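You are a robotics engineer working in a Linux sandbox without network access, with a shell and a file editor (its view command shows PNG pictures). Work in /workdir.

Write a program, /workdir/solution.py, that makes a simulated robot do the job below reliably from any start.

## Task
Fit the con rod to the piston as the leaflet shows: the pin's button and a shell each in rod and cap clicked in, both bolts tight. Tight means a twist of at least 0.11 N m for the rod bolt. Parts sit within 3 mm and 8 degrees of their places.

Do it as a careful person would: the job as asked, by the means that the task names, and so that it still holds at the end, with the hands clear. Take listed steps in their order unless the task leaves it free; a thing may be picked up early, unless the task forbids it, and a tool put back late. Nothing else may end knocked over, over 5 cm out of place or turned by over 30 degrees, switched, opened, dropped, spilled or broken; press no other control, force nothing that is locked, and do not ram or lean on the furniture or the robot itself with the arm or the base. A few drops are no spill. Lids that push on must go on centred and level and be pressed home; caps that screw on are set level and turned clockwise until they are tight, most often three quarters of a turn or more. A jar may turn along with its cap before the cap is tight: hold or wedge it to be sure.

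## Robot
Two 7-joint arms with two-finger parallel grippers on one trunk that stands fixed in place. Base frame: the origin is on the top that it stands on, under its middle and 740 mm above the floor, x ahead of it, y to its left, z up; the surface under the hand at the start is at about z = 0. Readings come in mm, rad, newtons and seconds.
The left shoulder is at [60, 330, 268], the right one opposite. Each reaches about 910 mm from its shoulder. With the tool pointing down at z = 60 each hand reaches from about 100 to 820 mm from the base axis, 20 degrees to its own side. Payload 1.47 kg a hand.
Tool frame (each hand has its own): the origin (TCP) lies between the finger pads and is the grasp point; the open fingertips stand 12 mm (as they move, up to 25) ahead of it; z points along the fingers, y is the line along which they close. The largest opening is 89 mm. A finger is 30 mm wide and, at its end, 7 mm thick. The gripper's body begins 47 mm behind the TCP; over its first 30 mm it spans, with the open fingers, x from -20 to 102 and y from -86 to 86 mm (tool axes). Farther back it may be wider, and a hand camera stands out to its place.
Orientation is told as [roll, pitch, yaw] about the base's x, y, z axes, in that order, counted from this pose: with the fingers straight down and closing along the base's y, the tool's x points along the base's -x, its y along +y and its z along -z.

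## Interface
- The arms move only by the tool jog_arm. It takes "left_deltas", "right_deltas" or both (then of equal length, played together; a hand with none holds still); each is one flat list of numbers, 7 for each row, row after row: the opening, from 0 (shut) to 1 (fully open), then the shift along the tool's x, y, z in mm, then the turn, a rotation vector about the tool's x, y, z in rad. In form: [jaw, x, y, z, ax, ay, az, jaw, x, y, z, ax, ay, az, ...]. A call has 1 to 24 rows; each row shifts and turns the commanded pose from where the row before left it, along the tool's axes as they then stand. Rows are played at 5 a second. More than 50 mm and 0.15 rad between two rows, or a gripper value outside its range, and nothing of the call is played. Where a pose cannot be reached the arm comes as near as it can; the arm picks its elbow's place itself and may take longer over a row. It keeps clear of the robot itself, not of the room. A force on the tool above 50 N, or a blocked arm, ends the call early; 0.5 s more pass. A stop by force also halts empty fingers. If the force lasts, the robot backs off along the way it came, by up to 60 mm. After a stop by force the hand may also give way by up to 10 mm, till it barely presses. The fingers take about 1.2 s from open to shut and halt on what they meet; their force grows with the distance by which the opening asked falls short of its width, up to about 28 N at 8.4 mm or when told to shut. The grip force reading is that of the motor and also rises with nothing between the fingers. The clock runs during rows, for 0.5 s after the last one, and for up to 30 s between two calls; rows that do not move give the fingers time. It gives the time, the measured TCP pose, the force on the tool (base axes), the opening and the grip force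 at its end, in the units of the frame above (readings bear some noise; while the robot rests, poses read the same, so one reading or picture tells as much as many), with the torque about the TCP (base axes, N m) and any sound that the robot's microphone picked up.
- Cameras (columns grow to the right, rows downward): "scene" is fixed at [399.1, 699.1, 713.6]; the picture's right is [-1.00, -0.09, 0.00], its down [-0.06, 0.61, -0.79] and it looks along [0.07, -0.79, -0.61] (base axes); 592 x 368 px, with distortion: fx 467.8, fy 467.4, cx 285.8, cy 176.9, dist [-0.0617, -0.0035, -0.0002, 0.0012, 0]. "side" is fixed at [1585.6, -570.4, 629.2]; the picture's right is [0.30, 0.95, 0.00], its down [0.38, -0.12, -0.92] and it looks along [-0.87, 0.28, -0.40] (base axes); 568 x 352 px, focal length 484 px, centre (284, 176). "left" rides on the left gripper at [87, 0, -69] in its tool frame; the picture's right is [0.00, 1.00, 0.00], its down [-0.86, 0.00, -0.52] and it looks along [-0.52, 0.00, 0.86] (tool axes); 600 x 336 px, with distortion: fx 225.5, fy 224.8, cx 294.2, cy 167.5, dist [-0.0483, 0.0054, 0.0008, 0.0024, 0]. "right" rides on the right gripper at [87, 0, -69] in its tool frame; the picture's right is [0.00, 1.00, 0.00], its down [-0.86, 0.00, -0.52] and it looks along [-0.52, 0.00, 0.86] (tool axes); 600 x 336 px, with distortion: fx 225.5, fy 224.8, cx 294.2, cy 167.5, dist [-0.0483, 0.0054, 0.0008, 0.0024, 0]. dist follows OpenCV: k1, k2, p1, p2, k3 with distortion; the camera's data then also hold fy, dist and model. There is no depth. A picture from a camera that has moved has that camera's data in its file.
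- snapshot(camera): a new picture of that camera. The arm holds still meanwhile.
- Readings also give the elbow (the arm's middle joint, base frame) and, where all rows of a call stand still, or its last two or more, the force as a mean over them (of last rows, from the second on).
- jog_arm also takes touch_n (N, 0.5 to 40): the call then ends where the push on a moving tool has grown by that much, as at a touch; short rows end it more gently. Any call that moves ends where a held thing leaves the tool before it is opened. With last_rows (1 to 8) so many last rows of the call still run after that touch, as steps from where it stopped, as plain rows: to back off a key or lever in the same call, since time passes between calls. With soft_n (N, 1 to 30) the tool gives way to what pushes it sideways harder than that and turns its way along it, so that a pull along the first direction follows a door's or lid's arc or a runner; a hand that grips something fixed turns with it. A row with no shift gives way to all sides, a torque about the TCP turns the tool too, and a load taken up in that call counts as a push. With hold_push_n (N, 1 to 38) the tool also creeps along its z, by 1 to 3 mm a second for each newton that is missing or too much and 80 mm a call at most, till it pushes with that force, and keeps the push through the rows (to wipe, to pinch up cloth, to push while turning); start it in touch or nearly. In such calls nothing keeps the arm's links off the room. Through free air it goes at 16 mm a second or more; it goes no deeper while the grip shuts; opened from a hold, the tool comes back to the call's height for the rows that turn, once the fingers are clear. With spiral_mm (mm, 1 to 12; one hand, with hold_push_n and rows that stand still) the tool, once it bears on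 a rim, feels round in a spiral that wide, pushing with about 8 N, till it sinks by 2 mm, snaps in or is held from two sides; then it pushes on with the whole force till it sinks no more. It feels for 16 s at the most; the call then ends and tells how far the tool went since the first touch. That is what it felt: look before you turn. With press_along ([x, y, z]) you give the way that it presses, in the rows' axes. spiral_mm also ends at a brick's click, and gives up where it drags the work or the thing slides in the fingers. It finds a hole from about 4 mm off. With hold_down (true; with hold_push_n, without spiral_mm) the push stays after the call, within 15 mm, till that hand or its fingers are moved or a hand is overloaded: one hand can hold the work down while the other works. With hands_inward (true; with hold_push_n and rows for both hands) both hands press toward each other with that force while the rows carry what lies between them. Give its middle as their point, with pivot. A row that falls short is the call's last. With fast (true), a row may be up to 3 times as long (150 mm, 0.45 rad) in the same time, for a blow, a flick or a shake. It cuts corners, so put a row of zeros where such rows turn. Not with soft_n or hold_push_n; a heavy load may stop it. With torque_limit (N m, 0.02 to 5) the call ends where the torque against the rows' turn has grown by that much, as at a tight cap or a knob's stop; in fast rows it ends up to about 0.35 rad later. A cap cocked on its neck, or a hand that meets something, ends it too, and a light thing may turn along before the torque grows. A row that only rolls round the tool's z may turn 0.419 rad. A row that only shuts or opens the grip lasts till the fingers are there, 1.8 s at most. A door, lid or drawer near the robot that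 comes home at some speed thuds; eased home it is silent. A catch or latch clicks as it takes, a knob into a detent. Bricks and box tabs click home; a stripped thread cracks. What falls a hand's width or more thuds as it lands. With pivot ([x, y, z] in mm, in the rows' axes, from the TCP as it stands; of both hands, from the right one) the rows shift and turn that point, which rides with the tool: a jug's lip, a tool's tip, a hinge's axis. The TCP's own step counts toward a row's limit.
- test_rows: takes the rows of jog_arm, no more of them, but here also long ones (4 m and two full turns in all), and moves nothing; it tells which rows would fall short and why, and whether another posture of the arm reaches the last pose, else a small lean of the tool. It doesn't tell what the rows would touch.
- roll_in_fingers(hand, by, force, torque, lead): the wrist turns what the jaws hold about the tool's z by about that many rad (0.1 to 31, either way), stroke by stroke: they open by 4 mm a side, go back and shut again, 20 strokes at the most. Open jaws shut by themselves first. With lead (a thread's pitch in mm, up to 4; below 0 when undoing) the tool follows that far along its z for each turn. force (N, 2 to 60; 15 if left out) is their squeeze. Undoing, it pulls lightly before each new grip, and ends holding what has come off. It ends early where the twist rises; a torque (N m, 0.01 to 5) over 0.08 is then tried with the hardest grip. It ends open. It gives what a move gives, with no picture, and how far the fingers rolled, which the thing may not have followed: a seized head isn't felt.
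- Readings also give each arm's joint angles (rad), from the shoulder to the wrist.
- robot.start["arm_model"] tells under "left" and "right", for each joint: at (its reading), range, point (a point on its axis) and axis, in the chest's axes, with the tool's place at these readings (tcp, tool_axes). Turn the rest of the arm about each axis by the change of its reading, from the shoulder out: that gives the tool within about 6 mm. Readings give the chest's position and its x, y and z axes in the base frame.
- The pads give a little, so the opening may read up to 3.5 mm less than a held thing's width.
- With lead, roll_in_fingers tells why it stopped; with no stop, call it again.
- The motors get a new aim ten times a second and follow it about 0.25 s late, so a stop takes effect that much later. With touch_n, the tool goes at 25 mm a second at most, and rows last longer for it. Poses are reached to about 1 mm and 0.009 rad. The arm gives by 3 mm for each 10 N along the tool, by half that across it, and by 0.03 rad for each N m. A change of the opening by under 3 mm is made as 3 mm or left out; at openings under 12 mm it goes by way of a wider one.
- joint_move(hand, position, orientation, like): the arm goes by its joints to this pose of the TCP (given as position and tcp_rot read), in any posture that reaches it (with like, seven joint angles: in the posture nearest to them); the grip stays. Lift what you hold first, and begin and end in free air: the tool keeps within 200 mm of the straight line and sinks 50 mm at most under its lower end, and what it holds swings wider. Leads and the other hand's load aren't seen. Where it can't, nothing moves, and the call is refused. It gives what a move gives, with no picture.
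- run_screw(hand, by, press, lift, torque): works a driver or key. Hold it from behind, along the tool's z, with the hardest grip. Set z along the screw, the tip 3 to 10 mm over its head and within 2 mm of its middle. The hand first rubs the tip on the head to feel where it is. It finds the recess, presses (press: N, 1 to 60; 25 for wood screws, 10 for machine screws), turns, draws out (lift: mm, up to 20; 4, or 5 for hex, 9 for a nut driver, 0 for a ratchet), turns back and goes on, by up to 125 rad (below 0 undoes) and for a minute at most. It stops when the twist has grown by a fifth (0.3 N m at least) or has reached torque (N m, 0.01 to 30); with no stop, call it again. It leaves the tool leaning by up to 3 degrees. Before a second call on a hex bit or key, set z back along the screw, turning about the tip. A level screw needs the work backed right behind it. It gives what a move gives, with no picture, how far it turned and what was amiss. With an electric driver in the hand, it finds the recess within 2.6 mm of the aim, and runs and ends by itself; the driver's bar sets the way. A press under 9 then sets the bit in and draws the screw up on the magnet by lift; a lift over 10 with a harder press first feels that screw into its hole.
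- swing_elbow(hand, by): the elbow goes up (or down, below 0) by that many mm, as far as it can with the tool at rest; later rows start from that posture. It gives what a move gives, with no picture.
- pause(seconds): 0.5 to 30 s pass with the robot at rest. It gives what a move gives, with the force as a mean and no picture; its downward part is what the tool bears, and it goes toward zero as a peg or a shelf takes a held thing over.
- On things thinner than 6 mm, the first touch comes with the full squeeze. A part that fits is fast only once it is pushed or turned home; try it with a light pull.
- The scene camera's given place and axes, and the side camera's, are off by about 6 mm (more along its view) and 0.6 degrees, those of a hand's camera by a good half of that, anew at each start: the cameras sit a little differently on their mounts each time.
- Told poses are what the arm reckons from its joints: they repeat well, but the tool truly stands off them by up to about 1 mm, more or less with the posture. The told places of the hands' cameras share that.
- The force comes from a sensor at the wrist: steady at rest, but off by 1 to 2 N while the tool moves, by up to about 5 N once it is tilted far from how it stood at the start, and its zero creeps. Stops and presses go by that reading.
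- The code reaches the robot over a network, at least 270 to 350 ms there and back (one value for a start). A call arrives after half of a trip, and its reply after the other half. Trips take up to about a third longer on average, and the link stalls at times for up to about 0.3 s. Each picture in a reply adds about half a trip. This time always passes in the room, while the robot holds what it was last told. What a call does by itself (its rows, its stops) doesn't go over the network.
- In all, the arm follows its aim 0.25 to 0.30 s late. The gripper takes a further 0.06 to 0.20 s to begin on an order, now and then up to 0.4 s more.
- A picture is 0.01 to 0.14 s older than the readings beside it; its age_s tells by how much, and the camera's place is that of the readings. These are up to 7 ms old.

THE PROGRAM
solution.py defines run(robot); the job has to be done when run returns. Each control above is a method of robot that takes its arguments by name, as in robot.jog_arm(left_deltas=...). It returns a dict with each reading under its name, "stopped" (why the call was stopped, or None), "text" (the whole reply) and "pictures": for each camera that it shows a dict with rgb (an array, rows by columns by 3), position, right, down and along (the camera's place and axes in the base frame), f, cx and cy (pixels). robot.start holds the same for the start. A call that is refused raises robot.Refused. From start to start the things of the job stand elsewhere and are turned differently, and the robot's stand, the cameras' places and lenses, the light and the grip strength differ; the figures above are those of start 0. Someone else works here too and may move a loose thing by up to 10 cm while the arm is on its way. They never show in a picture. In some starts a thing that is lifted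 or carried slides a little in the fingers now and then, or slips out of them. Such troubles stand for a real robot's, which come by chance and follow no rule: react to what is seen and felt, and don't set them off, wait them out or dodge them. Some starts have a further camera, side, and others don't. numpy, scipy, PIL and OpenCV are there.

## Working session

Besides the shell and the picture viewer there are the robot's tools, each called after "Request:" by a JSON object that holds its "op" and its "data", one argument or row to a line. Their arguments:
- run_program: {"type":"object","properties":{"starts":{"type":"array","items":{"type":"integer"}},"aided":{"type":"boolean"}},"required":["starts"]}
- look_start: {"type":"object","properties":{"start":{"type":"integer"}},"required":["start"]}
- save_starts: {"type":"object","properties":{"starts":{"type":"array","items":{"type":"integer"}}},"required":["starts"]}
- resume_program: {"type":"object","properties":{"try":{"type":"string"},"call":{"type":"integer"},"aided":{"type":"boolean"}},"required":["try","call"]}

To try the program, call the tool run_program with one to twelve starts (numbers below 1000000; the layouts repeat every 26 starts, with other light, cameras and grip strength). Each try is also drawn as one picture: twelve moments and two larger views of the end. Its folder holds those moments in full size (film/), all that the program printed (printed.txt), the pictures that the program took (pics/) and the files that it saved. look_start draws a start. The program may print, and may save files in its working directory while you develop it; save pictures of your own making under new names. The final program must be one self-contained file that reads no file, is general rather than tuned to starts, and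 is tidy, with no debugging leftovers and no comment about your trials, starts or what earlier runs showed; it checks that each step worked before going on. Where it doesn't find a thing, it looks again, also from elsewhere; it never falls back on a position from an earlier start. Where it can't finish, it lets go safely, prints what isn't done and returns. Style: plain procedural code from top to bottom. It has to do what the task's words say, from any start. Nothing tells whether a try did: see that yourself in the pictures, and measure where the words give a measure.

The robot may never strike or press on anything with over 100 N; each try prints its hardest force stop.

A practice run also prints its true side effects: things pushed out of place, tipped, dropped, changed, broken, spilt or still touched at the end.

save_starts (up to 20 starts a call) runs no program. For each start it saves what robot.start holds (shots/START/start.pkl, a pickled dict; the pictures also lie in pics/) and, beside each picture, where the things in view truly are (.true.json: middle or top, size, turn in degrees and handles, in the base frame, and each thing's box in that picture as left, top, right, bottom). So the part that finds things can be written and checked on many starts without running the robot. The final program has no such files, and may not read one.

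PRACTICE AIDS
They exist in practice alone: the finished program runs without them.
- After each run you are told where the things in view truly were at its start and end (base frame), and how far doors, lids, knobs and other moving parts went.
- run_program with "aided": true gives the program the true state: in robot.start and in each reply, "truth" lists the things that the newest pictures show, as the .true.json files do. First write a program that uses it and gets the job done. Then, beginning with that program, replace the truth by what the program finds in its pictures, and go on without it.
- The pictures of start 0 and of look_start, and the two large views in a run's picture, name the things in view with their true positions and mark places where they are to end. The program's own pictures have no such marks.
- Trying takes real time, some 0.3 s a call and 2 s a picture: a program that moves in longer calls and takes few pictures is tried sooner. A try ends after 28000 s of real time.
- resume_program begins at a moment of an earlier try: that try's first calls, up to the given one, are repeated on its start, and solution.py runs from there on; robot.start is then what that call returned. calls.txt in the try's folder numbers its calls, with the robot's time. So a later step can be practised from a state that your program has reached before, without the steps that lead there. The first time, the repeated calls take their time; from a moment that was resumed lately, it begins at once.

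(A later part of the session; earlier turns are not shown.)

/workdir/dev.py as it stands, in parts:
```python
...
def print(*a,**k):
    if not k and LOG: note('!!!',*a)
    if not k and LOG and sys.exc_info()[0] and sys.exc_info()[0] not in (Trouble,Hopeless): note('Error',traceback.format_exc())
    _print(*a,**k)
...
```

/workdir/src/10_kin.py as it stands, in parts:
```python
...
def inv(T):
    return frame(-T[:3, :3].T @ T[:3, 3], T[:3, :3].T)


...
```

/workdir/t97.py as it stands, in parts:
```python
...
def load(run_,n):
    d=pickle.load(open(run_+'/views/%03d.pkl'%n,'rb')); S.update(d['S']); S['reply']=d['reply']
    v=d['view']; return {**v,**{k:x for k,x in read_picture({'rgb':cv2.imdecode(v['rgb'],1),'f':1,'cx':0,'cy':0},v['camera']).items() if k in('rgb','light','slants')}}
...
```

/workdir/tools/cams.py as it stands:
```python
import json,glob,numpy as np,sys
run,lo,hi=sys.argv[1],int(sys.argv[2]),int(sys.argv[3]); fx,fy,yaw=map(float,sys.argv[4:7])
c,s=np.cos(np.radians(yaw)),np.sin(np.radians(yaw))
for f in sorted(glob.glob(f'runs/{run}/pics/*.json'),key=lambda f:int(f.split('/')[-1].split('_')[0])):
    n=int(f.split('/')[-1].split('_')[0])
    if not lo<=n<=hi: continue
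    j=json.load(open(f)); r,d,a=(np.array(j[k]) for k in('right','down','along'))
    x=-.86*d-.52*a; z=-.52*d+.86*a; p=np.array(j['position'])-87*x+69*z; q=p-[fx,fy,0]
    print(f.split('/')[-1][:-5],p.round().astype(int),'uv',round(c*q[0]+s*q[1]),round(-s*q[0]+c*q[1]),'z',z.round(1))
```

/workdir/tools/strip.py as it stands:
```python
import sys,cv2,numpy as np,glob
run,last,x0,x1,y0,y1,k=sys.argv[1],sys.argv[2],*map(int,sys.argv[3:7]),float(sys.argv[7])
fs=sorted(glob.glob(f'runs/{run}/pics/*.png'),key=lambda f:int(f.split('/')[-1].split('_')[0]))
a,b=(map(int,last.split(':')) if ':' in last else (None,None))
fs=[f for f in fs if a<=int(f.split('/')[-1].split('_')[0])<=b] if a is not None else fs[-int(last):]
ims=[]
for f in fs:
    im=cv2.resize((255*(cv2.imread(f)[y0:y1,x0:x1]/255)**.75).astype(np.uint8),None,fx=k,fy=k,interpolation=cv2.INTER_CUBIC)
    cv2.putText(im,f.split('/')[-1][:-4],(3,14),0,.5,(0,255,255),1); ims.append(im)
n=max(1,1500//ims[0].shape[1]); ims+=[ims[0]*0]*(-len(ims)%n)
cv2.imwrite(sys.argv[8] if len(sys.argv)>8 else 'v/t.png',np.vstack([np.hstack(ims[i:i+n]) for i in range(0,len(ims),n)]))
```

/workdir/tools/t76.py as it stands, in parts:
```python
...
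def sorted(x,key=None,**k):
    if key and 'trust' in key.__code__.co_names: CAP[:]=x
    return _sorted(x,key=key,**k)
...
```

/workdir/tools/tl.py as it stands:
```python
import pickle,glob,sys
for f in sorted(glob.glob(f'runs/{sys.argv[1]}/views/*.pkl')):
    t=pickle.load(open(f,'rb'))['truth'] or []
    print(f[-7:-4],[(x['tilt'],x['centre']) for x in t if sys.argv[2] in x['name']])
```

```bash
cd /workdir; sed -n 30,100p runs/080_start396/log.txt | cut -c1-190; python3 tools/tl.py 080_start396 leaflet | head -14; cat src/20_world.py
```

```text
30 snapshot right
31 joint r [596.8 -353.7 388.2] f [0.0 0.1 0.1] g 88.8  dq 0.00
32 joint r [514.6 -143.1 446.2] f [0.0 0.3 0.0] g 88.8  dq 0.00
33 joint r [513.7 -141.3 325.3] f [0.2 0.1 -0.3] g 88.8  dq 0.01
34 snapshot right
35 joint r [488.7 -261.2 364.2] f [0.0 0.0 0.0] g 88.8  dq 0.05
36 joint r [432.5 -339.4 403.6] f [-0.2 0.1 0.3] g 88.8  dq 0.03
37 joint r [376.6 -375.9 414.5] f [0.0 0.0 -0.3] g 88.8  dq 0.02
38 joint r [343.0 -396.2 385.4] f [0.0 -0.1 0.0] g 88.8  dq 0.01
39 joint r [343.5 -395.7 325.5] f [-0.1 0.3 -0.2] g 88.8  dq 0.01
40 snapshot right
41 joint r [341.7 -322.4 360.3] f [0.2 0.0 -0.3] g 88.8  dq 0.03
42 joint r [320.1 -258.8 391.9] f [0.2 0.3 -0.1] g 88.8  dq 0.01
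43 joint r [285.3 -208.6 420.8] f [0.1 -0.1 -0.2] g 88.8  dq 0.01
44 joint r [242.7 -173.1 445.6] f [0.0 0.0 -0.1] g 88.8  dq 0.02
45 joint r [199.4 -152.2 465.9] f [0.3 0.3 -0.1] g 88.8  dq 0.00
46 joint r [159.9 -142.6 482.6] f [0.0 0.0 -0.1] g 88.8  dq 0.01
47 joint r [125.5 -139.7 495.7] f [0.1 0.2 0.0] g 88.8  dq 0.01
48 joint r [95.4 -139.6 505.5] f [0.0 0.0 0.2] g 88.8  dq 0.04
49 joint r [95.0 -139.3 325.8] f [0.0 0.2 -0.2] g 88.8  dq 0.03
50 snapshot right
  # review [cop0 45 bol0 42 but0 50 cap0 33 pin0 27 rod0 19 bol0 27 bri0 27 dow0 17 dow0 16] 29s
===== 0 the rod in the piston call 50 71s
51 jog_a r r: 2 [95.0 -139.3 326.0] f [0.1 0.2 0.0] g 36.8  
52 joint r [226.1 -77.4 325.7] f [0.2 0.1 0.2] g 36.8  dq 0.02
53 joint r [399.2 -97.6 292.5] f [0.1 0.0 -0.2] g 36.8  dq 0.09
54 joint r [556.8 -217.1 229.0] f [0.2 0.2 -0.1] g 36.8  dq 0.04
55 joint r [641.4 -411.1 139.8] f [-0.5 0.2 0.3] g 36.8  dq 0.01
56 jog_a r r: 2 [641.7 -410.3 139.4] f [0.1 -0.1 0.0] g 36.8  
57 snapshot right
  # review [cop0 56 cap0 25 pin0 25 rod0 17 bol0 25 bol0 25 bri0 25 but0 25 dow0 17 dow0 16] 
  # identify rod 0 0.18 [ 643. -412.  12.] [ 0.1 -0.  0.2] TRUE [ 0.6 -0.3 0. ] tilt 90/90 [0.64 0.65 0.35 0.39] 
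58 jog_a r r: 3 [640.8 -410.1 80.2] f [-0.1 0.0 -0.3] g 36.8  
59 snapshot right
  # identify rod 0 0.14 [ 643. -412.  12.] [0.1 0.1 0.5] TRUE [ 0.5 -0.4 -0.5] tilt 90/90 [0.58 0.58 0.31 0.35] 
60 jog_a r r: 1 [641.1 -409.2 81.2] f [0.1 0.0 0.0] g 36.8  
61 jog_a r r: 13 touc: 5 [641.0 -409.9 30.6] f [0.0 0.1 0.0] g 36.8  
62 jog_a r r: 2 [641.0 -410.1 30.8] f [-0.4 -0.5 0.1] g 26.4  
63 jog_a r r: 7 [641.1 -409.9 98.2] f [-0.2 0.0 -4.3] g 26.4  
64 snapshot right
  # examine rod [ 0.3 -0. -0.  0.  0.3 0.1] TRUE [0.6 0.1 0.6] tilt 90/90 [0.63] 
  # take rod right [5] 5.0 16s
  # fetch right 3.3 [ 0.67 0.67 -0.31] 17s
65 joint r [611.0 -435.0 137.0] f [-0.4 -0.1 -4.1] g 26.4  dq 0.04
66 joint r [577.1 -458.5 179.4] f [0.0 -0.1 -4.3] g 26.4  dq 0.01
67 joint r [539.8 -477.9 204.5] f [0.2 0.2 -4.2] g 26.4  dq 0.04
68 joint r [498.8 -493.7 227.6] f [0.1 0.0 -4.0] g 26.4  dq 0.05
69 joint r [478.2 -499.7 201.8] f [-0.1 0.0 -4.1] g 25.9  dq 0.01
70 joint r [456.1 -505.4 177.2] f [-0.2 0.1 -4.1] g 25.9  dq 0.04
71 joint r [430.8 -510.2 154.4] f [-0.5 -0.1 -4.2] g 25.9  dq 0.04
72 joint r [403.8 -514.2 134.0] f [-0.1 0.1 -4.2] g 25.9  dq 0.04
73 joint r [378.8 -476.4 122.1] f [0.0 0.0 -4.7] g 25.9  dq 0.05
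74 joint r [364.2 -438.0 117.7] f [-0.1 -0.1 -4.2] g 25.9  dq 0.06
75 joint r [359.3 -400.4 119.4] f [0.0 0.0 -4.4] g 25.9  dq 0.06
76 joint r [362.7 -368.8 127.5] f [-0.4 -0.1 -4.1] g 25.9  dq 0.06
77 joint r [363.7 -341.5 150.5] f [0.0 0.0 -4.3] g 25.9  dq 0.03
78 joint r [373.4 -333.6 203.3] f [-0.1 -0.2 -4.3] g 25.9  dq 0.01
79 joint r [375.4 -331.4 212.2] f [-0.2 0.0 -4.1] g 25.9  dq 0.01
80 jog_a r r: 5 touc: 12 [376.4 -331.6 157.2] f [0.1 0.3 -4.0] g 25.9  
81 snapshot right
82 jog_a r r: 2 [359.2 -347.9 165.3] f [0.0 -0.1 -4.0] g 25.9  
83 snapshot right
84 jog_a r r: 2 [376.1 -331.7 157.3] f [-0.2 -0.2 -3.8] g 25.9  
  # examine rod [ 3.7 0.  2.4 -0.1 -3.2 -0.5] TRUE [-0.4 -0.9 0.1] tilt 3/3 [0.11 0.58 0.58 0.58] 4s
  # refresh [0.08 0.46 0.29] pis: [0.0 0.0 0.0 0.0 0.0 -0.6] [135.0 45.0] [0.64 0.64] 
85 jog_a r r: 1 touc: 12 [374.1 -332.4 153.8] f [0.3 0.0 -4.0] g 25.9  
86 snapshot right
  # examine rod [-0. 0. 0. -0. 0. -0.] TRUE [-0.1 -0.5 0.1] tilt 0/0 [0.58] 
  # refresh [-0.  0.46 0.57] pis: [0.0 0.0 0.0 0.0 0.0 -0.6] [135.0 45.0] [0.61 0.6 ] 
87 jog_a r r: 1 [374.1 -332.6 153.8] f [0.3 0.0 -4.1] g 25.9  
88 jog_a r r: 12 touc: 6 [437.6 -269.4 154.4] f [-0.1 -0.3 -4.6] g 25.9  
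003 [(0, [314.0, -641.0, 133.0])]
005 [(0, [314.0, -641.0, 133.0])]
008 [(0, [314.0, -641.0, 133.0])]
010 [(0, [314.0, -641.0, 133.0])]
018 [(0, [314.0, -641.0, 133.0])]
027 []
030 [(0, [314.0, -641.0, 133.0])]
034 []
040 [(0, [314.0, -641.0, 133.0])]
050 []
057 [(0, [314.0, -641.0, 133.0])]
059 [(0, [314.0, -641.0, 133.0])]
064 [(0, [314.0, -641.0, 133.0])]
081 [(0, [314.0, -641.0, 133.0])]


# ----------------------------------------------------------------------------------------------
# What the arms must keep clear of. An obstacle is an upright rounded box: (pose, half size, radius).
# ----------------------------------------------------------------------------------------------
S = {}  # everything that is known about the robot and the bench during a run


def block(T, low, high):
    low, high = np.array(low, float), np.array(high, float)
    return T @ frame((low + high) / 2), np.abs(high - low) / 2, 0.0


def drum(T, radius, low, high):
    return T @ shift(z=(low + high) / 2), np.array([0, 0, (high - low) / 2]), float(radius)


BASE, MAST = np.eye(4), shift(-8, 0, 100) @ turn(EY, rad(-13))
FEET = {hand: frame(SHOULDER[hand] * [1, 1, 0]) for hand in HANDS}
ROBOT = {"mast": [drum(BASE, 50, 0, 46), drum(BASE, 36, 46, 84), block(turn(EY, rad(-7)), (-82, -25, 83), (84, 25, 99)),
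                  drum(MAST, 22, 0, 900), block(MAST, (-60, -90, 640), (70, 90, 900))],
         **{hand + " pedestal": [drum(foot, 65, 0, 14), drum(foot, 47, 0, 215), block(foot, (-95, -15, 20), (0, 15, 60))]
            for hand, foot in FEET.items()}}
# The room round its fixed parts that the robot does not let its arms enter.
KEEP_OUT = [block(BASE, (-60, -56, 0), (56, 56, 66)), drum(MAST, 42, 0, 900), block(MAST, (-85, -115, 615), (95, 115, 900))]
KEEP_OUT += [drum(foot, *size) for foot in FEET.values() for size in ((79, 0, 95), (71, 95, 215))]


def bench_obstacles(F):
    """The fixture and what is fixed to the bench with it; F is the fixture's pose."""
    posts = [block(F, (-96, -57, 0), (96, 57, 11))] + [drum(F @ shift(s * 82, t * 43), 7, 0, 18) for s in (-1, 1) for t in (-1, 1)]
    for s in (-1, 1):
        posts += [block(F, (s * 56.5, -16, 0), (s * 71, 16, 171)), block(F, (s * 29.5, -16, 163), (s * 60, 16, 171)),
                  block(F, (s * 34, -16, 171), (s * 72, 16, 185))]
    posts += [drum(F, 50, 0, 22), drum(F, 42, 0, 34), block(F, (-42, -32, 0), (-25, 32, 78)), block(F, (25, -32, 0), (42, 32, 78))]
    piston = [block(F, (-30, -33, 0), (30, 33, 72))]
    holders = [block(F, (164, -94, 0), (196, -66, 21)), block(F, (180, 36, 0), (320, 64, 3)),
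               drum(F @ shift(198, 50), 10, 0, 18), drum(F @ shift(250, 50), 9, 0, 36), drum(F @ shift(302, 50), 9, 0, 36),
               block(F, (-432, 32, 0), (-277, 48, 14))]
    return {"posts": posts, "piston": piston, "holders": holders, "wall": [block(F, (-1500, 535, -10), (1500, 700, 1500)), block(F, (-1500, 515, 500), (1500, 700, 1500))],
            "cartons": [block(F, (355, 360, 0), (900, 535, 75))]}


def distances(points, obstacles):
    """Signed distance from each point (... x 3) to the nearest of the obstacles."""
    flat = points.reshape(-1, 3).astype(np.float32)
    nearest = np.full(len(flat), 200.0, np.float32)
    low, high = flat.min(axis=0), flat.max(axis=0)
    for T, half, radius in obstacles:
        span = np.abs(T[:3, :3]) @ (half + [radius, radius, 0]) + 110
        if np.any(T[:3, 3] - span > high) or np.any(T[:3, 3] + span < low):
            continue
        x, y, z = np.abs(T[:3, :3].T.astype(np.float32) @ (flat - T[:3, 3].astype(np.float32)).T) - half[:, None].astype(np.float32)
        side = np.hypot(np.maximum(x, 0), np.maximum(y, 0)) + np.minimum(np.maximum(x, y), 0) - radius
        nearest = np.minimum(nearest, np.hypot(np.maximum(side, 0), np.maximum(z, 0)) + np.minimum(np.maximum(side, z), 0))
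    return nearest.reshape(points.shape[:-1])


def obstacles(skip=()):
    return [solid for name, solids in S["obstacles"].items() if name not in skip for solid in solids]


def tip(gap):
    """How far the fingertips stand ahead of the TCP at this opening."""
    return -30 + np.sqrt(55.0 ** 2 - (gap / 2 - 8.9) ** 2)


def gripper_balls(gap):
    """Balls (x, y, z, radius) in the tool frame that cover the gripper and its camera."""
    y, z = gap / 2, tip(gap)
    elbow = np.array([np.interp(gap, (0, 24, 89), (39, 49, 73)), np.interp(gap, (0, 24, 89), (-45, -50, -68))])
    joint = np.array([y + 11, z - 46])
    balls = []
    for s in (-1, 1):
        balls += [(x, s * (y + 3.2), z - d, 3.2) for x in (-12, -4, 4, 12) for d in (3, 10, 18, 26, 35)]
        balls += [(x, s * (y + 8), z - d, 4) for x in (-6, 6) for d in (14, 23, 32)]
        balls += [(x, s * joint[0], joint[1], 8) for x in (-8, 8)]
        balls += [(0, s * p[0], p[1], 10) for p in (elbow, (2 * elbow + joint) / 3, (elbow + 2 * joint) / 3)]
        balls += [(x, s * 38, -60, 17) for x in (-5, 15)] + [(4, s * 27, -88, 31), (2, s * 18, -122, 37)]
        balls += [(-44, s * 9, d, 16) for d in (-92, -112)] + [(x, s * 7, d, 15) for x, d in ((88, -88), (96, -79))]
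    balls += [(5, s * 12, -70, 26) for s in (-1, 1)]
    return np.array(balls + [(48, 0, -114, 10), (66, 0, -102, 10), (0, 0, -160, 41)], float)


# Balls that cover the right arm: the link that each rides on, its place there, and its radius.
ARM_BALLS = np.array([(0, 0, 0, -10, 54), (0, 0, 75, 0, 57), (1, 0, 78, 55, 54), (1, 0, 70, 105, 56), (1, 0, 5, 135, 56), (2, 8, 0, 215, 52),
                      (3, 0, 22, 0, 56), (3, 0, -25, 0, 57), (3, 0, -68, 0, 55), (3, -36, -68, 45, 55), (3, -66, -56, 82, 53),
                      (3, -72, 0, 88, 54), (3, -77, 0, 150, 47), (4, 0, 0, -142, 46), (4, 0, -42, -100, 42), (4, 0, -57, -52, 42),
                      (5, 0, -52, 0, 46), (5, 0, 22, 0, 48), (5, -40, 0, 5, 46), (5, -76, 0, 0, 44), (5, -76, 0, 45, 41)], float)
LINK = ARM_BALLS[:, 0]
HAND_BALLS = np.array([(0, s * y, z, r) for s in (-1, 1) for y, z, r in ((22, 0, 24), (32, -60, 33), (20, -110, 39))]
                      + [(0, 0, -160, 41), (-42, 0, -102, 24), (92, 0, -83, 24)], float)


def arm_balls(hand, q):
    """Centres of the balls that cover the arm at joint vectors q, and the tool's rotations and places."""
    Rs, ps = links(hand, q)
    side = np.array([1, MIRROR[hand][0], 1])
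    return np.stack([ps[int(b[0])] + Rs[int(b[0])] @ (b[1:4] * side) for b in ARM_BALLS], axis=1), Rs[6], ps[6]


def whole_arm(hand):
    """Balls that cover an arm as it stands, with its gripper and what that holds."""
    centres, R, p = arm_balls(hand, joints(hand)[None])
    tool = tool_balls(hand)
    return np.concatenate([np.c_[centres[0], ARM_BALLS[:, 4]], np.c_[tool[:, :3] @ R[0].T + p[0], tool[:, 3]]])


def tool_balls(hand):
    """A coarse cover of the gripper as it is, with its load."""
    balls = gripper_balls(reading(hand, "finger_gap"))
    fingers = [(0, s * (reading(hand, "finger_gap") / 2 + 4), z, 19) for s in (-1, 1) for z in (12, -12)]
    return np.concatenate([balls[balls[:, 3] >= 10], fingers, S["held"][hand]["balls"] if hand in S["held"] else np.zeros((0, 4))])


def apart(centres, radii, balls):
    """Least gap between sets of balls (n x m x 3, m) and other balls (k x 4), for each of the n sets."""
    gaps = cdist(centres.reshape(-1, 3), balls[:, :3]) - balls[:, 3]
    return (gaps.min(axis=1).reshape(centres.shape[:2]) - radii).min(axis=1)


def arm_room(hand, q, other=None):
    """Clearance of the links at joint vectors q from the bench, the rest of the robot and each other."""
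    centres, R, p = arm_balls(hand, q)
    radii = ARM_BALLS[:, 4]
    room = np.minimum(distances(centres, obstacles([hand + " pedestal"])), centres[:, :, 2]) - radii
    room[:, LINK == 0] += 30
    allowed = (distances(centres[:, LINK > 1], KEEP_OUT) - radii[LINK > 1]).min(axis=1)
    centres = np.concatenate([centres, p[:, None] + HAND_BALLS[:, :3] @ np.swapaxes(R, 1, 2)], axis=1)
    radii, link = np.r_[radii, HAND_BALLS[:, 3]], np.r_[LINK, [7] * len(HAND_BALLS)]
    outer, inner = np.nonzero(link[:, None] - link >= 3)
    folded = (norm(centres[:, outer] - centres[:, inner], axis=2) - radii[outer] - radii[inner]).min(axis=1) - 10
    room = np.minimum(np.minimum(room.min(axis=1), allowed), folded)
    return room if other is None else np.minimum(room, apart(centres, radii, other) - 12)


def tool_room(poses, balls, skip=(), other=None):
    """Clearance of balls that ride on the tool at these poses: from obstacles, and from the bench top."""
    poses = np.asarray(poses)
    centres = poses[:, None, :3, 3] + balls[:, :3] @ np.swapaxes(poses[:, :3, :3], 1, 2)
    room = (distances(centres, obstacles(skip)) - balls[:, 3]).min(axis=1)
    if other is not None:
        room = np.minimum(room, apart(centres, balls[:, 3], other))
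    return room, (centres[:, :, 2] - balls[:, 3]).min(axis=1)


def allowed_room(poses, balls):
    """Clearance of balls that ride on the tool at these poses from the room that the robot keeps them out of."""
    return (distances(poses[:, None, :3, 3] + balls[:, :3] @ np.swapaxes(poses[:, :3, :3], 1, 2), KEEP_OUT) - balls[:, 3]).min(axis=1)


def reading(hand, name):
    return S["reply"][hand + "_" + name]


def joints(hand):
    return np.array(reading(hand, "joint angles")) * MIRROR[hand]
```

```bash
cd /workdir; python3 tools/cams.py 079_start396 50 175 453 -255 135; sed -n 60,140p runs/079_start396/calls.txt | awk '{printf "%s:%s:%s ",$1,$2,substr($4,1,3)}'; echo; grep -n "def avoid_leaflet" -B32 -A22 src/*.py | cut -d- -f3- | cut -c1-190
```

```text
051_right [ 344 -395  325] uv -22 176 z [-0.5  0.  -0.9]
064_right [  96 -138  325] uv 335 170 z [-0.4 -0.4 -0.9]
073_right [ 640 -410  141] uv -241 -23 z [-0.3  0.2 -1. ]
076_right [ 641 -409   81] uv -242 -24 z [-0.3  0.2 -1. ]
082_right [ 641 -410   98] uv -243 -23 z [-0.3  0.2 -1. ]
108_right [ 347 -348  196] uv 9 141 z [-0.4  0.4 -0.9]
118_right [ 298 -426  140] uv -11 231 z [ 0.   0.3 -1. ]
120_right [ 297 -425   80] uv -10 230 z [ 0.   0.3 -1. ]
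126_right [ 297 -425   98] uv -10 230 z [ 0.   0.3 -1. ]
135_right [ 376 -332  158] uv 0 109 z [ 0.7  0.7 -0.3]
152_right [ 453 -255  263] uv 0 0 z [ 0. -0. -1.]
167_right [ 310 -515  216] uv -82 285 z [-1.   0.  -0.3]
174_right [ 390 -514  267] uv -139 228 z [-0.2 -0.  -1. ]
60:122.8:sna 61:124.9:jog 62:128.3:jog 63:130.2:jog 64:132.6:jog 65:132.9:sna 66:134.5:joi 67:135.9:joi 68:137.2:joi 69:138.5:joi 70:139.8:joi 71:141.9:joi 72:143.2:joi 73:144.5:joi 74:145.8:joi 75:147.9:joi 76:149.2:joi 77:150.6:joi 78:152.2:joi 79:153.5:joi 80:155.1:joi 81:157.0:pau 82:159.4:joi 83:161.0:joi 84:162.7:joi 85:164.4:joi 86:166.9:jog 87:167.2:sna 88:171.2:jog 89:173.1:joi 90:175.0:joi 91:176.7:joi 92:178.3:joi 93:179.7:joi 94:180.9:jog 95:181.3:sna 96:184.3:jog 97:184.6:sna 98:186.8:jog 99:190.2:jog 100:191.9:jog 101:194.2:jog 102:194.5:sna 103:197.2:joi 104:199.1:joi 105:201.0:joi 106:202.8:joi 107:204.2:joi 108:205.6:joi 109:208.7:jog 110:209.0:sna 111:210.8:jog 112:215.3:jog 113:216.4:jog 114:217.4:jog 115:221.9:jog 116:223.4:jog 117:225.4:jog 118:227.4:jog 119:230.1:joi 120:231.7:joi 121:233.6:joi 122:235.3:joi 123:237.0:joi 124:238.4:joi 125:238.7:sna 126:242.6:jog 127:243.6:jog 128:244.7:jog 129:246.0:jog 130:248.4:jog 131:250.7:jog 132:256.8:joi 133:259.1:joi 134:261.4:joi 135:263.7:joi 136:265.2:joi 137:267.7:jog 138:268.0:sna 139:270.6:joi 140:272.4:joi 
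                if min(room[0] - 15, height[0] - S["unknown height"] - 15) > 0:
                    found.append({"poses": [T], "cost": 2.5 * abs(slant - rad(slants[0])) + max(1 - room[0] / 60, 0)})
    return found


def view_from(option):
    hand = take_up(option)
    if hand in S["held"]:
        return examine(hand)
    if reading(hand, "finger_gap") < FULL_GAP - 4:
        set_gap(hand, FULL_GAP)
    return look(hand)


def tour(targets, height):
    """Views of these points from above, as far as they can be reached."""
    hands = list(S["held"]) or HANDS
    options = [cheapest(view_options(target, height) + view_options(target, height + 120, (40, 55)), hands) for target in targets]
    views = []
    for option in sorted(filter(None, options), key=lambda o: o["hand"]):
        try:
            views.append(view_from(cheapest([option], [option["hand"]]) or option))
        except Trouble as trouble:
            print("a view is left out:", trouble)
    return views


def set_fixture(F):
    S["F"] = F
    S["obstacles"].update(bench_obstacles(F))


src/55_look.py:146:def avoid_leaflet(margin=4):
    """Makes an obstacle of the leaflet on its stand, with a margin round it."""
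    if "leaflet" in S["fitted"]:
        T, half = S["fitted"]["leaflet"][1], 210 + margin
        S["obstacles"]["leaflet"] = [block(T @ shift(y=-96) @ turn(EX, rad(60)), (-half, -3, -60), (half, 310, margin)),
                                     block(T, (-half, 0, 0), (half, 100, 130))]
```

```bash
cd /workdir; python3 tools/strip.py 079_start396 82:135 0 600 0 336 0.8; ls runs/079_start396/film
```

```text
00_0s.png
01_49s.png
02_152s.png
03_243s.png
04_378s.png
05_581s.png
06_883s.png
07_1086s.png
08_1336s.png
09_1644s.png
10_2244s.png
11_2656s.png
```

View /workdir/v/t.png

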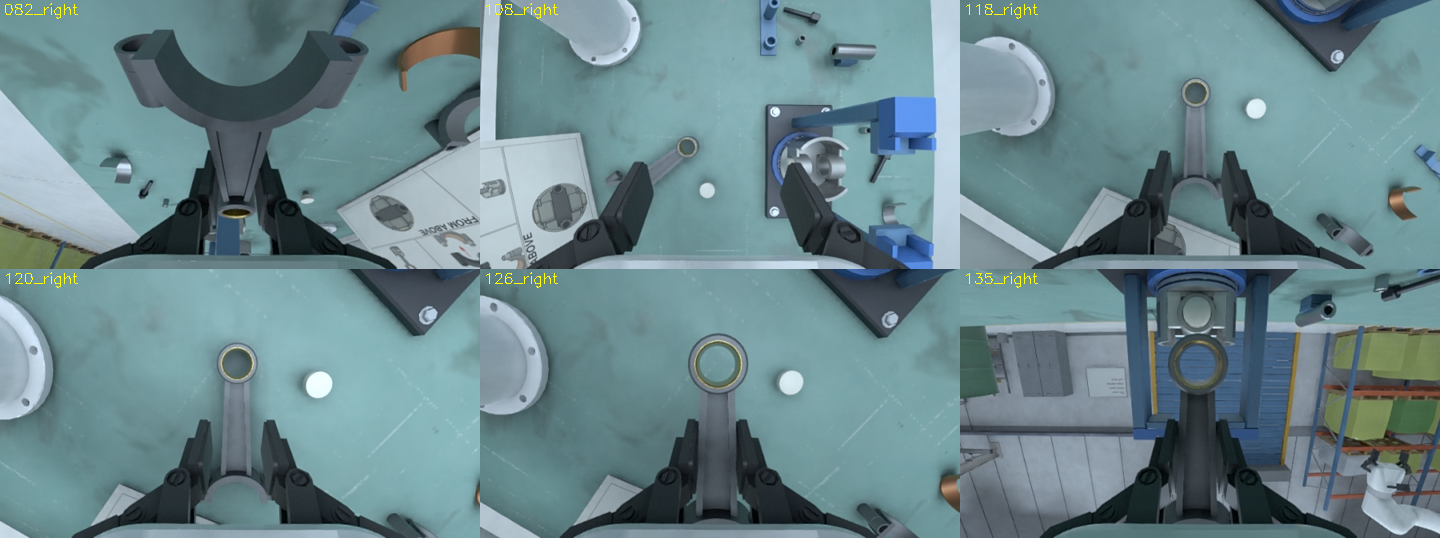

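```bash
cd /workdir; python3 - <<'P'
import json,numpy as np,cv2
def hit(name,px,z=3):
    j=json.load(open(f'runs/079_start396/pics/{name}.json'))
    K=np.array([[j['f'],0,j['cx']],[0,j['fy'],j['cy']],[0,0,1]]); n=cv2.undistortPoints(np.array([[px]],float),K,np.array(j['dist']))[0,0]
    d=n[0]*np.array(j['right'])+n[1]*np.array(j['down'])+np.array(j['along']); p=np.array(j['position']); return (p+d*(z-p[2])/d[2]).round()
print(hit('082_right',(422.5,259)),hit('108_right',(125,166)),hit('118_right',(177.5,235)),hit('120_right',(152,269)),hit('126_right',(175,259)))
P
python3 tools/strip.py 079_start396 152:190 0 600 0 336 0.8; python3 tools/cams.py 079_start396 150 260 453 -255 135
```

```text
[ 261. -430.    3.] [ 156. -480.    3.] [ 157. -481.    3.] [ 162. -480.    3.] [ 174. -483.    3.]
152_right [ 453 -255  263] uv 0 0 z [ 0. -0. -1.]
167_right [ 310 -515  216] uv -82 285 z [-1.   0.  -0.3]
174_right [ 390 -514  267] uv -139 228 z [-0.2 -0.  -1. ]
180_right [ 254 -298  196] uv 111 171 z [-0.4 -0.4 -0.9]
185_right [ 421 -481  196] uv -137 183 z [-0.5  0.  -0.9]
193_right [  98 -143  195] uv 330 172 z [-0.4 -0.4 -0.9]
199_right [ 308 -205  195] uv 138 68 z [ 0.5 -0.  -0.9]
212_right [410 -43 148] uv 181 -120 z [-0.3 -0.3 -0.9]
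215_right [410 -43  88] uv 181 -119 z [-0.3 -0.3 -0.9]
220_right [410 -43  67] uv 180 -119 z [-0.3 -0.3 -0.9]
226_right [ 530 -178   66] uv 0 -108 z [-0.3 -0.3 -0.9]
238_right [ 509 -191  112] uv 6 -85 z [ 0.2 -0.9 -0.4]
254_right [ 383 -404  148] uv -56 155 z [-0.4  0.7 -0.5]
256_right [ 383 -405   87] uv -57 156 z [-0.4  0.7 -0.5]
```

View /workdir/v/t.png

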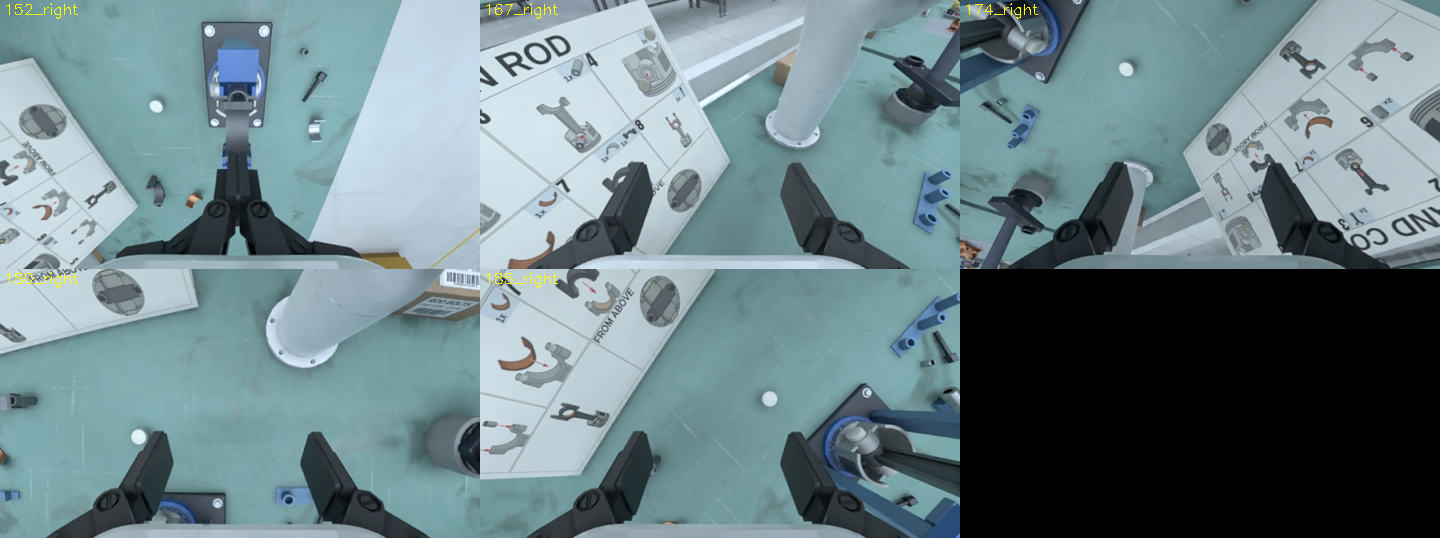

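```bash
cd /workdir; cat > solution.py <<'P'
def run(robot):
    for k in ("right_position","right_tcp_rot","right_finger_gap","right_contact_force"): print(k,robot.start[k])
    robot.snapshot(camera="scene")
P
```

```text
(no output)
```

Request:
{"op": "resume_program", "data": {
  "try": "079_start396",
  "call": 79,
  "aided": true
}}

```text
start 396: the program ran to its end; ended at 154 s after 1 calls; force stops 0; side effects: pr rod is still touched; picture: runs/081_start396/film.png
truly, at the start (base frame, mm): con rod middle [644.0, -412.0, 12.0], turned 56.0 degrees; gudgeon pin middle [382.0, -71.0, 26.0], turned 135.0 degrees; rod cap middle [507.0, -602.0, 17.0], turned -39.0 degrees; ring dowel middle [310.0, -107.0, 8.0], turned 98.0 degrees; ring dowel middle [497.0, -136.0, 8.0], turned 121.0 degrees; pin button middle [376.0, -394.0, 10.0], turned 162.0 degrees; copper bearing shell middle [599.0, -558.0, 13.0], turned 94.0 degrees; bright bearing shell middle [637.0, -204.0, 13.0], turned -39.0 degrees; rod bolt middle [562.0, -160.0, 6.0], turned -3.0 degrees; rod bolt middle [278.0, -72.0, 6.0], turned 141.0 degrees; leaflet middle [314.0, -641.0, 133.0], turned 136.0 degrees; slipper piston middle [453.0, -255.0, 45.0], turned 135.0 degrees
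truly, at the end (base frame, mm): con rod middle [377.0, -328.0, 175.0], turned 133.0 degrees; gudgeon pin middle [382.0, -71.0, 26.0], turned 135.0 degrees; rod cap middle [507.0, -602.0, 17.0], turned -39.0 degrees; ring dowel middle [310.0, -107.0, 8.0], turned 98.0 degrees; ring dowel middle [497.0, -136.0, 8.0], turned 121.0 degrees; pin button middle [376.0, -394.0, 10.0], turned 162.0 degrees; copper bearing shell middle [599.0, -558.0, 13.0], turned 94.0 degrees; bright bearing shell middle [637.0, -204.0, 13.0], turned -39.0 degrees; rod bolt middle [562.0, -160.0, 6.0], turned -3.0 degrees; rod bolt middle [278.0, -72.0, 6.0], turned 141.0 degrees; slipper piston middle [453.0, -255.0, 45.0], turned 135.0 degrees; leaflet middle [314.0, -641.0, 133.0], turned 136.0 degrees
right_position [364.4, -339.9, 175.2]
right_tcp_rot [-0.613, 1.005, -2.927]
right_finger_gap 26.4
right_contact_force [-0.2, -0.2, -4.3]
```

```bash
cd /workdir; cat > tools/carry.py <<'P'
import glob,re,pickle,numpy as np,sys
pat=sys.argv[1]; kind=sys.argv[2]
for f in sorted(glob.glob(f'runs/{pat}/log.txt')):
    L=open(f).read().split('\n')
    try: F=pickle.load(open(f.replace('log.txt','end.pkl'),'rb'))['S']['F']
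    except Exception: continue
    Fi=np.linalg.inv(F); toF=lambda p:Fi[:3,:3]@p+Fi[:3,3]
    pos=lambda x:np.array(re.search(r'\[([-\d. ]+)\] f',x).group(1).split(),float)
    hand=None; out=[]; pts=[]
    for l in L:
        m=re.match(r'  # take '+kind+' (left|right)',l)
        if m: hand=m.group(1)[0]; pts=[]; continue
        if not hand: continue
        if re.match(r'\d+ (joint|jog_a) '+hand,l) and '] f' in l: pts.append(pos(l))
        end=re.match(r'  # (hand_over|insert|put_down)|!!!',l)
        if end and pts:
            q=np.array([toF(p) for p in pts]); i=q[:,1].argmin()
            out.append(f"{hand} n{len(q)} from {q[0].round().astype(int).tolist()} minv {q[i].round().astype(int).tolist()} maxz {q[:,2].max():.0f} {(end.group(1) or 'X')[:4]}"+(f" {pts[-1].round().astype(int).tolist()}" if end.group(1)=='hand_over' else ''))
            pts=[]
            hand={'l':'r','r':'l'}[hand] if end.group(1)=='hand_over' else None
    print(f[5:8],f[14:17],' | '.join(out))
P
python3 tools/carry.py '0[78][0-9]_*' 'lined cap' | grep "n[0-9]" | cut -c1-260
```

```text
071 324 r n37 from [-400, -16, 141] minv [4, -161, 250] maxz 498 hand [285, -460, 438] | l n15 from [294, -93, 193] minv [294, -93, 193] maxz 317 inse
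071 325 r n5 from [-192, 75, 133] minv [-303, -43, 227] maxz 227 X | r n29 from [-338, -134, 100] minv [-14, -207, 165] maxz 479 hand [285, -460, 438] | l n24 from [217, -71, 174] minv [5, -149, 207] maxz 318 inse
071 326 r n33 from [-294, -104, 103] minv [95, -164, 133] maxz 499 hand [285, -461, 438] | l n24 from [289, -119, 187] minv [120, -148, 191] maxz 353 inse
071 327 r n17 from [73, 131, 116] minv [555, 31, 438] maxz 438 hand [190, -555, 438] | l n15 from [-51, 170, 212] minv [-1, -7, 297] maxz 338 inse
071 328 r n60 from [-166, 39, 126] minv [-27, -229, 500] maxz 615 hand [284, -461, 438] | l n15 from [202, -78, 259] minv [202, -78, 259] maxz 338 inse
071 329 r n28 from [-207, -12, 106] minv [-107, -235, 517] maxz 795 hand [285, -460, 437] | l n16 from [326, -118, 172] minv [326, -118, 172] maxz 316 inse
071 330 r n26 from [-254, -1, 119] minv [105, -109, 197] maxz 437 hand [285, -459, 437] | l n17 from [286, -92, 196] minv [286, -92, 196] maxz 317 inse
071 331 l n13 from [-58, 100, 115] minv [-606, -20, 438] maxz 438 hand [189, 556, 438] | r n15 from [-13, 217, 225] minv [3, -4, 289] maxz 318 inse
071 332 r n30 from [-29, -130, 110] minv [27, -199, 436] maxz 815 hand [190, -554, 439] | l n16 from [343, -105, 213] minv [240, -139, 189] maxz 317 inse
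071 333 r n26 from [-107, 159, 132] minv [806, -20, 439] maxz 439 hand [190, -555, 439] | l n20 from [220, 85, 225] minv [0, -1, 339] maxz 339 inse
071 334 r n15 from [-223, 0, 116] minv [-132, -108, 170] maxz 599 hand [-165, -200, 438] | l n20 from [-107, -141, 159] minv [-97, -152, 322] maxz 338 inse
071 335 l n39 from [-363, -22, 111] minv [-206, -279, 438] maxz 552 hand [-69, 555, 438] | r n12 from [367, 9, 157] minv [905, -20, 438] maxz 446 hand [190, -555, 438] | l n44 from [323, 70, 194] minv [-427, -104, 207] maxz 319 inse
077 377 r n49 from [-169, 114, 109] minv [38, -152, 208] maxz 438 hand [286, -460, 438] | l n33 from [207, -112, 295] minv [104, -163, 343] maxz 446 inse
077 379 r n16 from [74, 133, 115] minv [556, 32, 438] maxz 438 hand [190, -555, 438] | l n15 from [-4, 158, 178] minv [1, -1, 294] maxz 319 inse
077 380 r n26 from [-172, 30, 132] minv [-73, -103, 248] maxz 480 hand [286, -460, 437] | l n21 from [201, -98, 254] minv [85, -152, 170] maxz 318 inse
077 381 r n27 from [-161, -14, 141] minv [165, -118, 287] maxz 439 hand [285, -459, 438] | l n14 from [275, -116, 213] minv [275, -116, 213] maxz 315 inse
077 382 r n31 from [-223, -20, 124] minv [204, -113, 118] maxz 438 hand [285, -460, 438] | l n15 from [319, -117, 207] minv [319, -117, 207] maxz 316 inse
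077 383 l n14 from [-63, 111, 106] minv [-605, -19, 438] maxz 438 hand [190, 555, 438] | r n15 from [-7, 228, 174] minv [0, 0, 263] maxz 319 inse
077 384 r n17 from [-62, -121, 129] minv [-62, -121, 129] maxz 438 hand [285, -460, 438] | l n5 from [289, -133, 200] minv [236, -143, 215] maxz 219 X | l n8 from [313, 77, 115] minv [758, -388, 438] maxz 438 hand [190, 556, 438] | r n21 from [217, -81, 179] m
077 385 r n23 from [-146, 155, 150] minv [805, -24, 438] maxz 438 hand [189, -554, 438] | l n15 from [199, 62, 232] minv [74, -14, 304] maxz 318 inse
077 386 r n17 from [-273, 17, 108] minv [-132, -108, 170] maxz 438 hand [286, -459, 438] | l n14 from [-71, -123, 235] minv [-71, -123, 235] maxz 338 inse
077 387 l n22 from [-355, -62, 117] minv [-355, -62, 117] maxz 184 X | r n12 from [342, -60, 116] minv [342, -60, 116] maxz 437 hand [191, -555, 437] | l n4 from [348, 43, 205] minv [348, 43, 205] maxz 241 X | r n14 from [513, 277, 95] minv [906, -19, 438] max
077 389 r n33 from [26, 124, 110] minv [49, -161, 267] maxz 438 hand [285, -460, 438] | l n24 from [295, -114, 182] minv [82, -163, 172] maxz 352 inse
080 395 r n37 from [-148, 109, 113] minv [-128, -154, 321] maxz 552 hand [285, -460, 438] | l n22 from [193, -110, 275] minv [91, -119, 271] maxz 362 inse
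080 396 r n36 from [-300, 160, 116] minv [130, -160, 198] maxz 439 hand [286, -461, 439] | l n14 from [285, -101, 208] minv [285, -101, 208] maxz 316 inse
080 397 r n22 from [-203, 62, 111] minv [141, -217, 458] maxz 538 hand [286, -459, 438] | l n18 from [316, -42, 195] minv [316, -42, 195] maxz 317 inse
```

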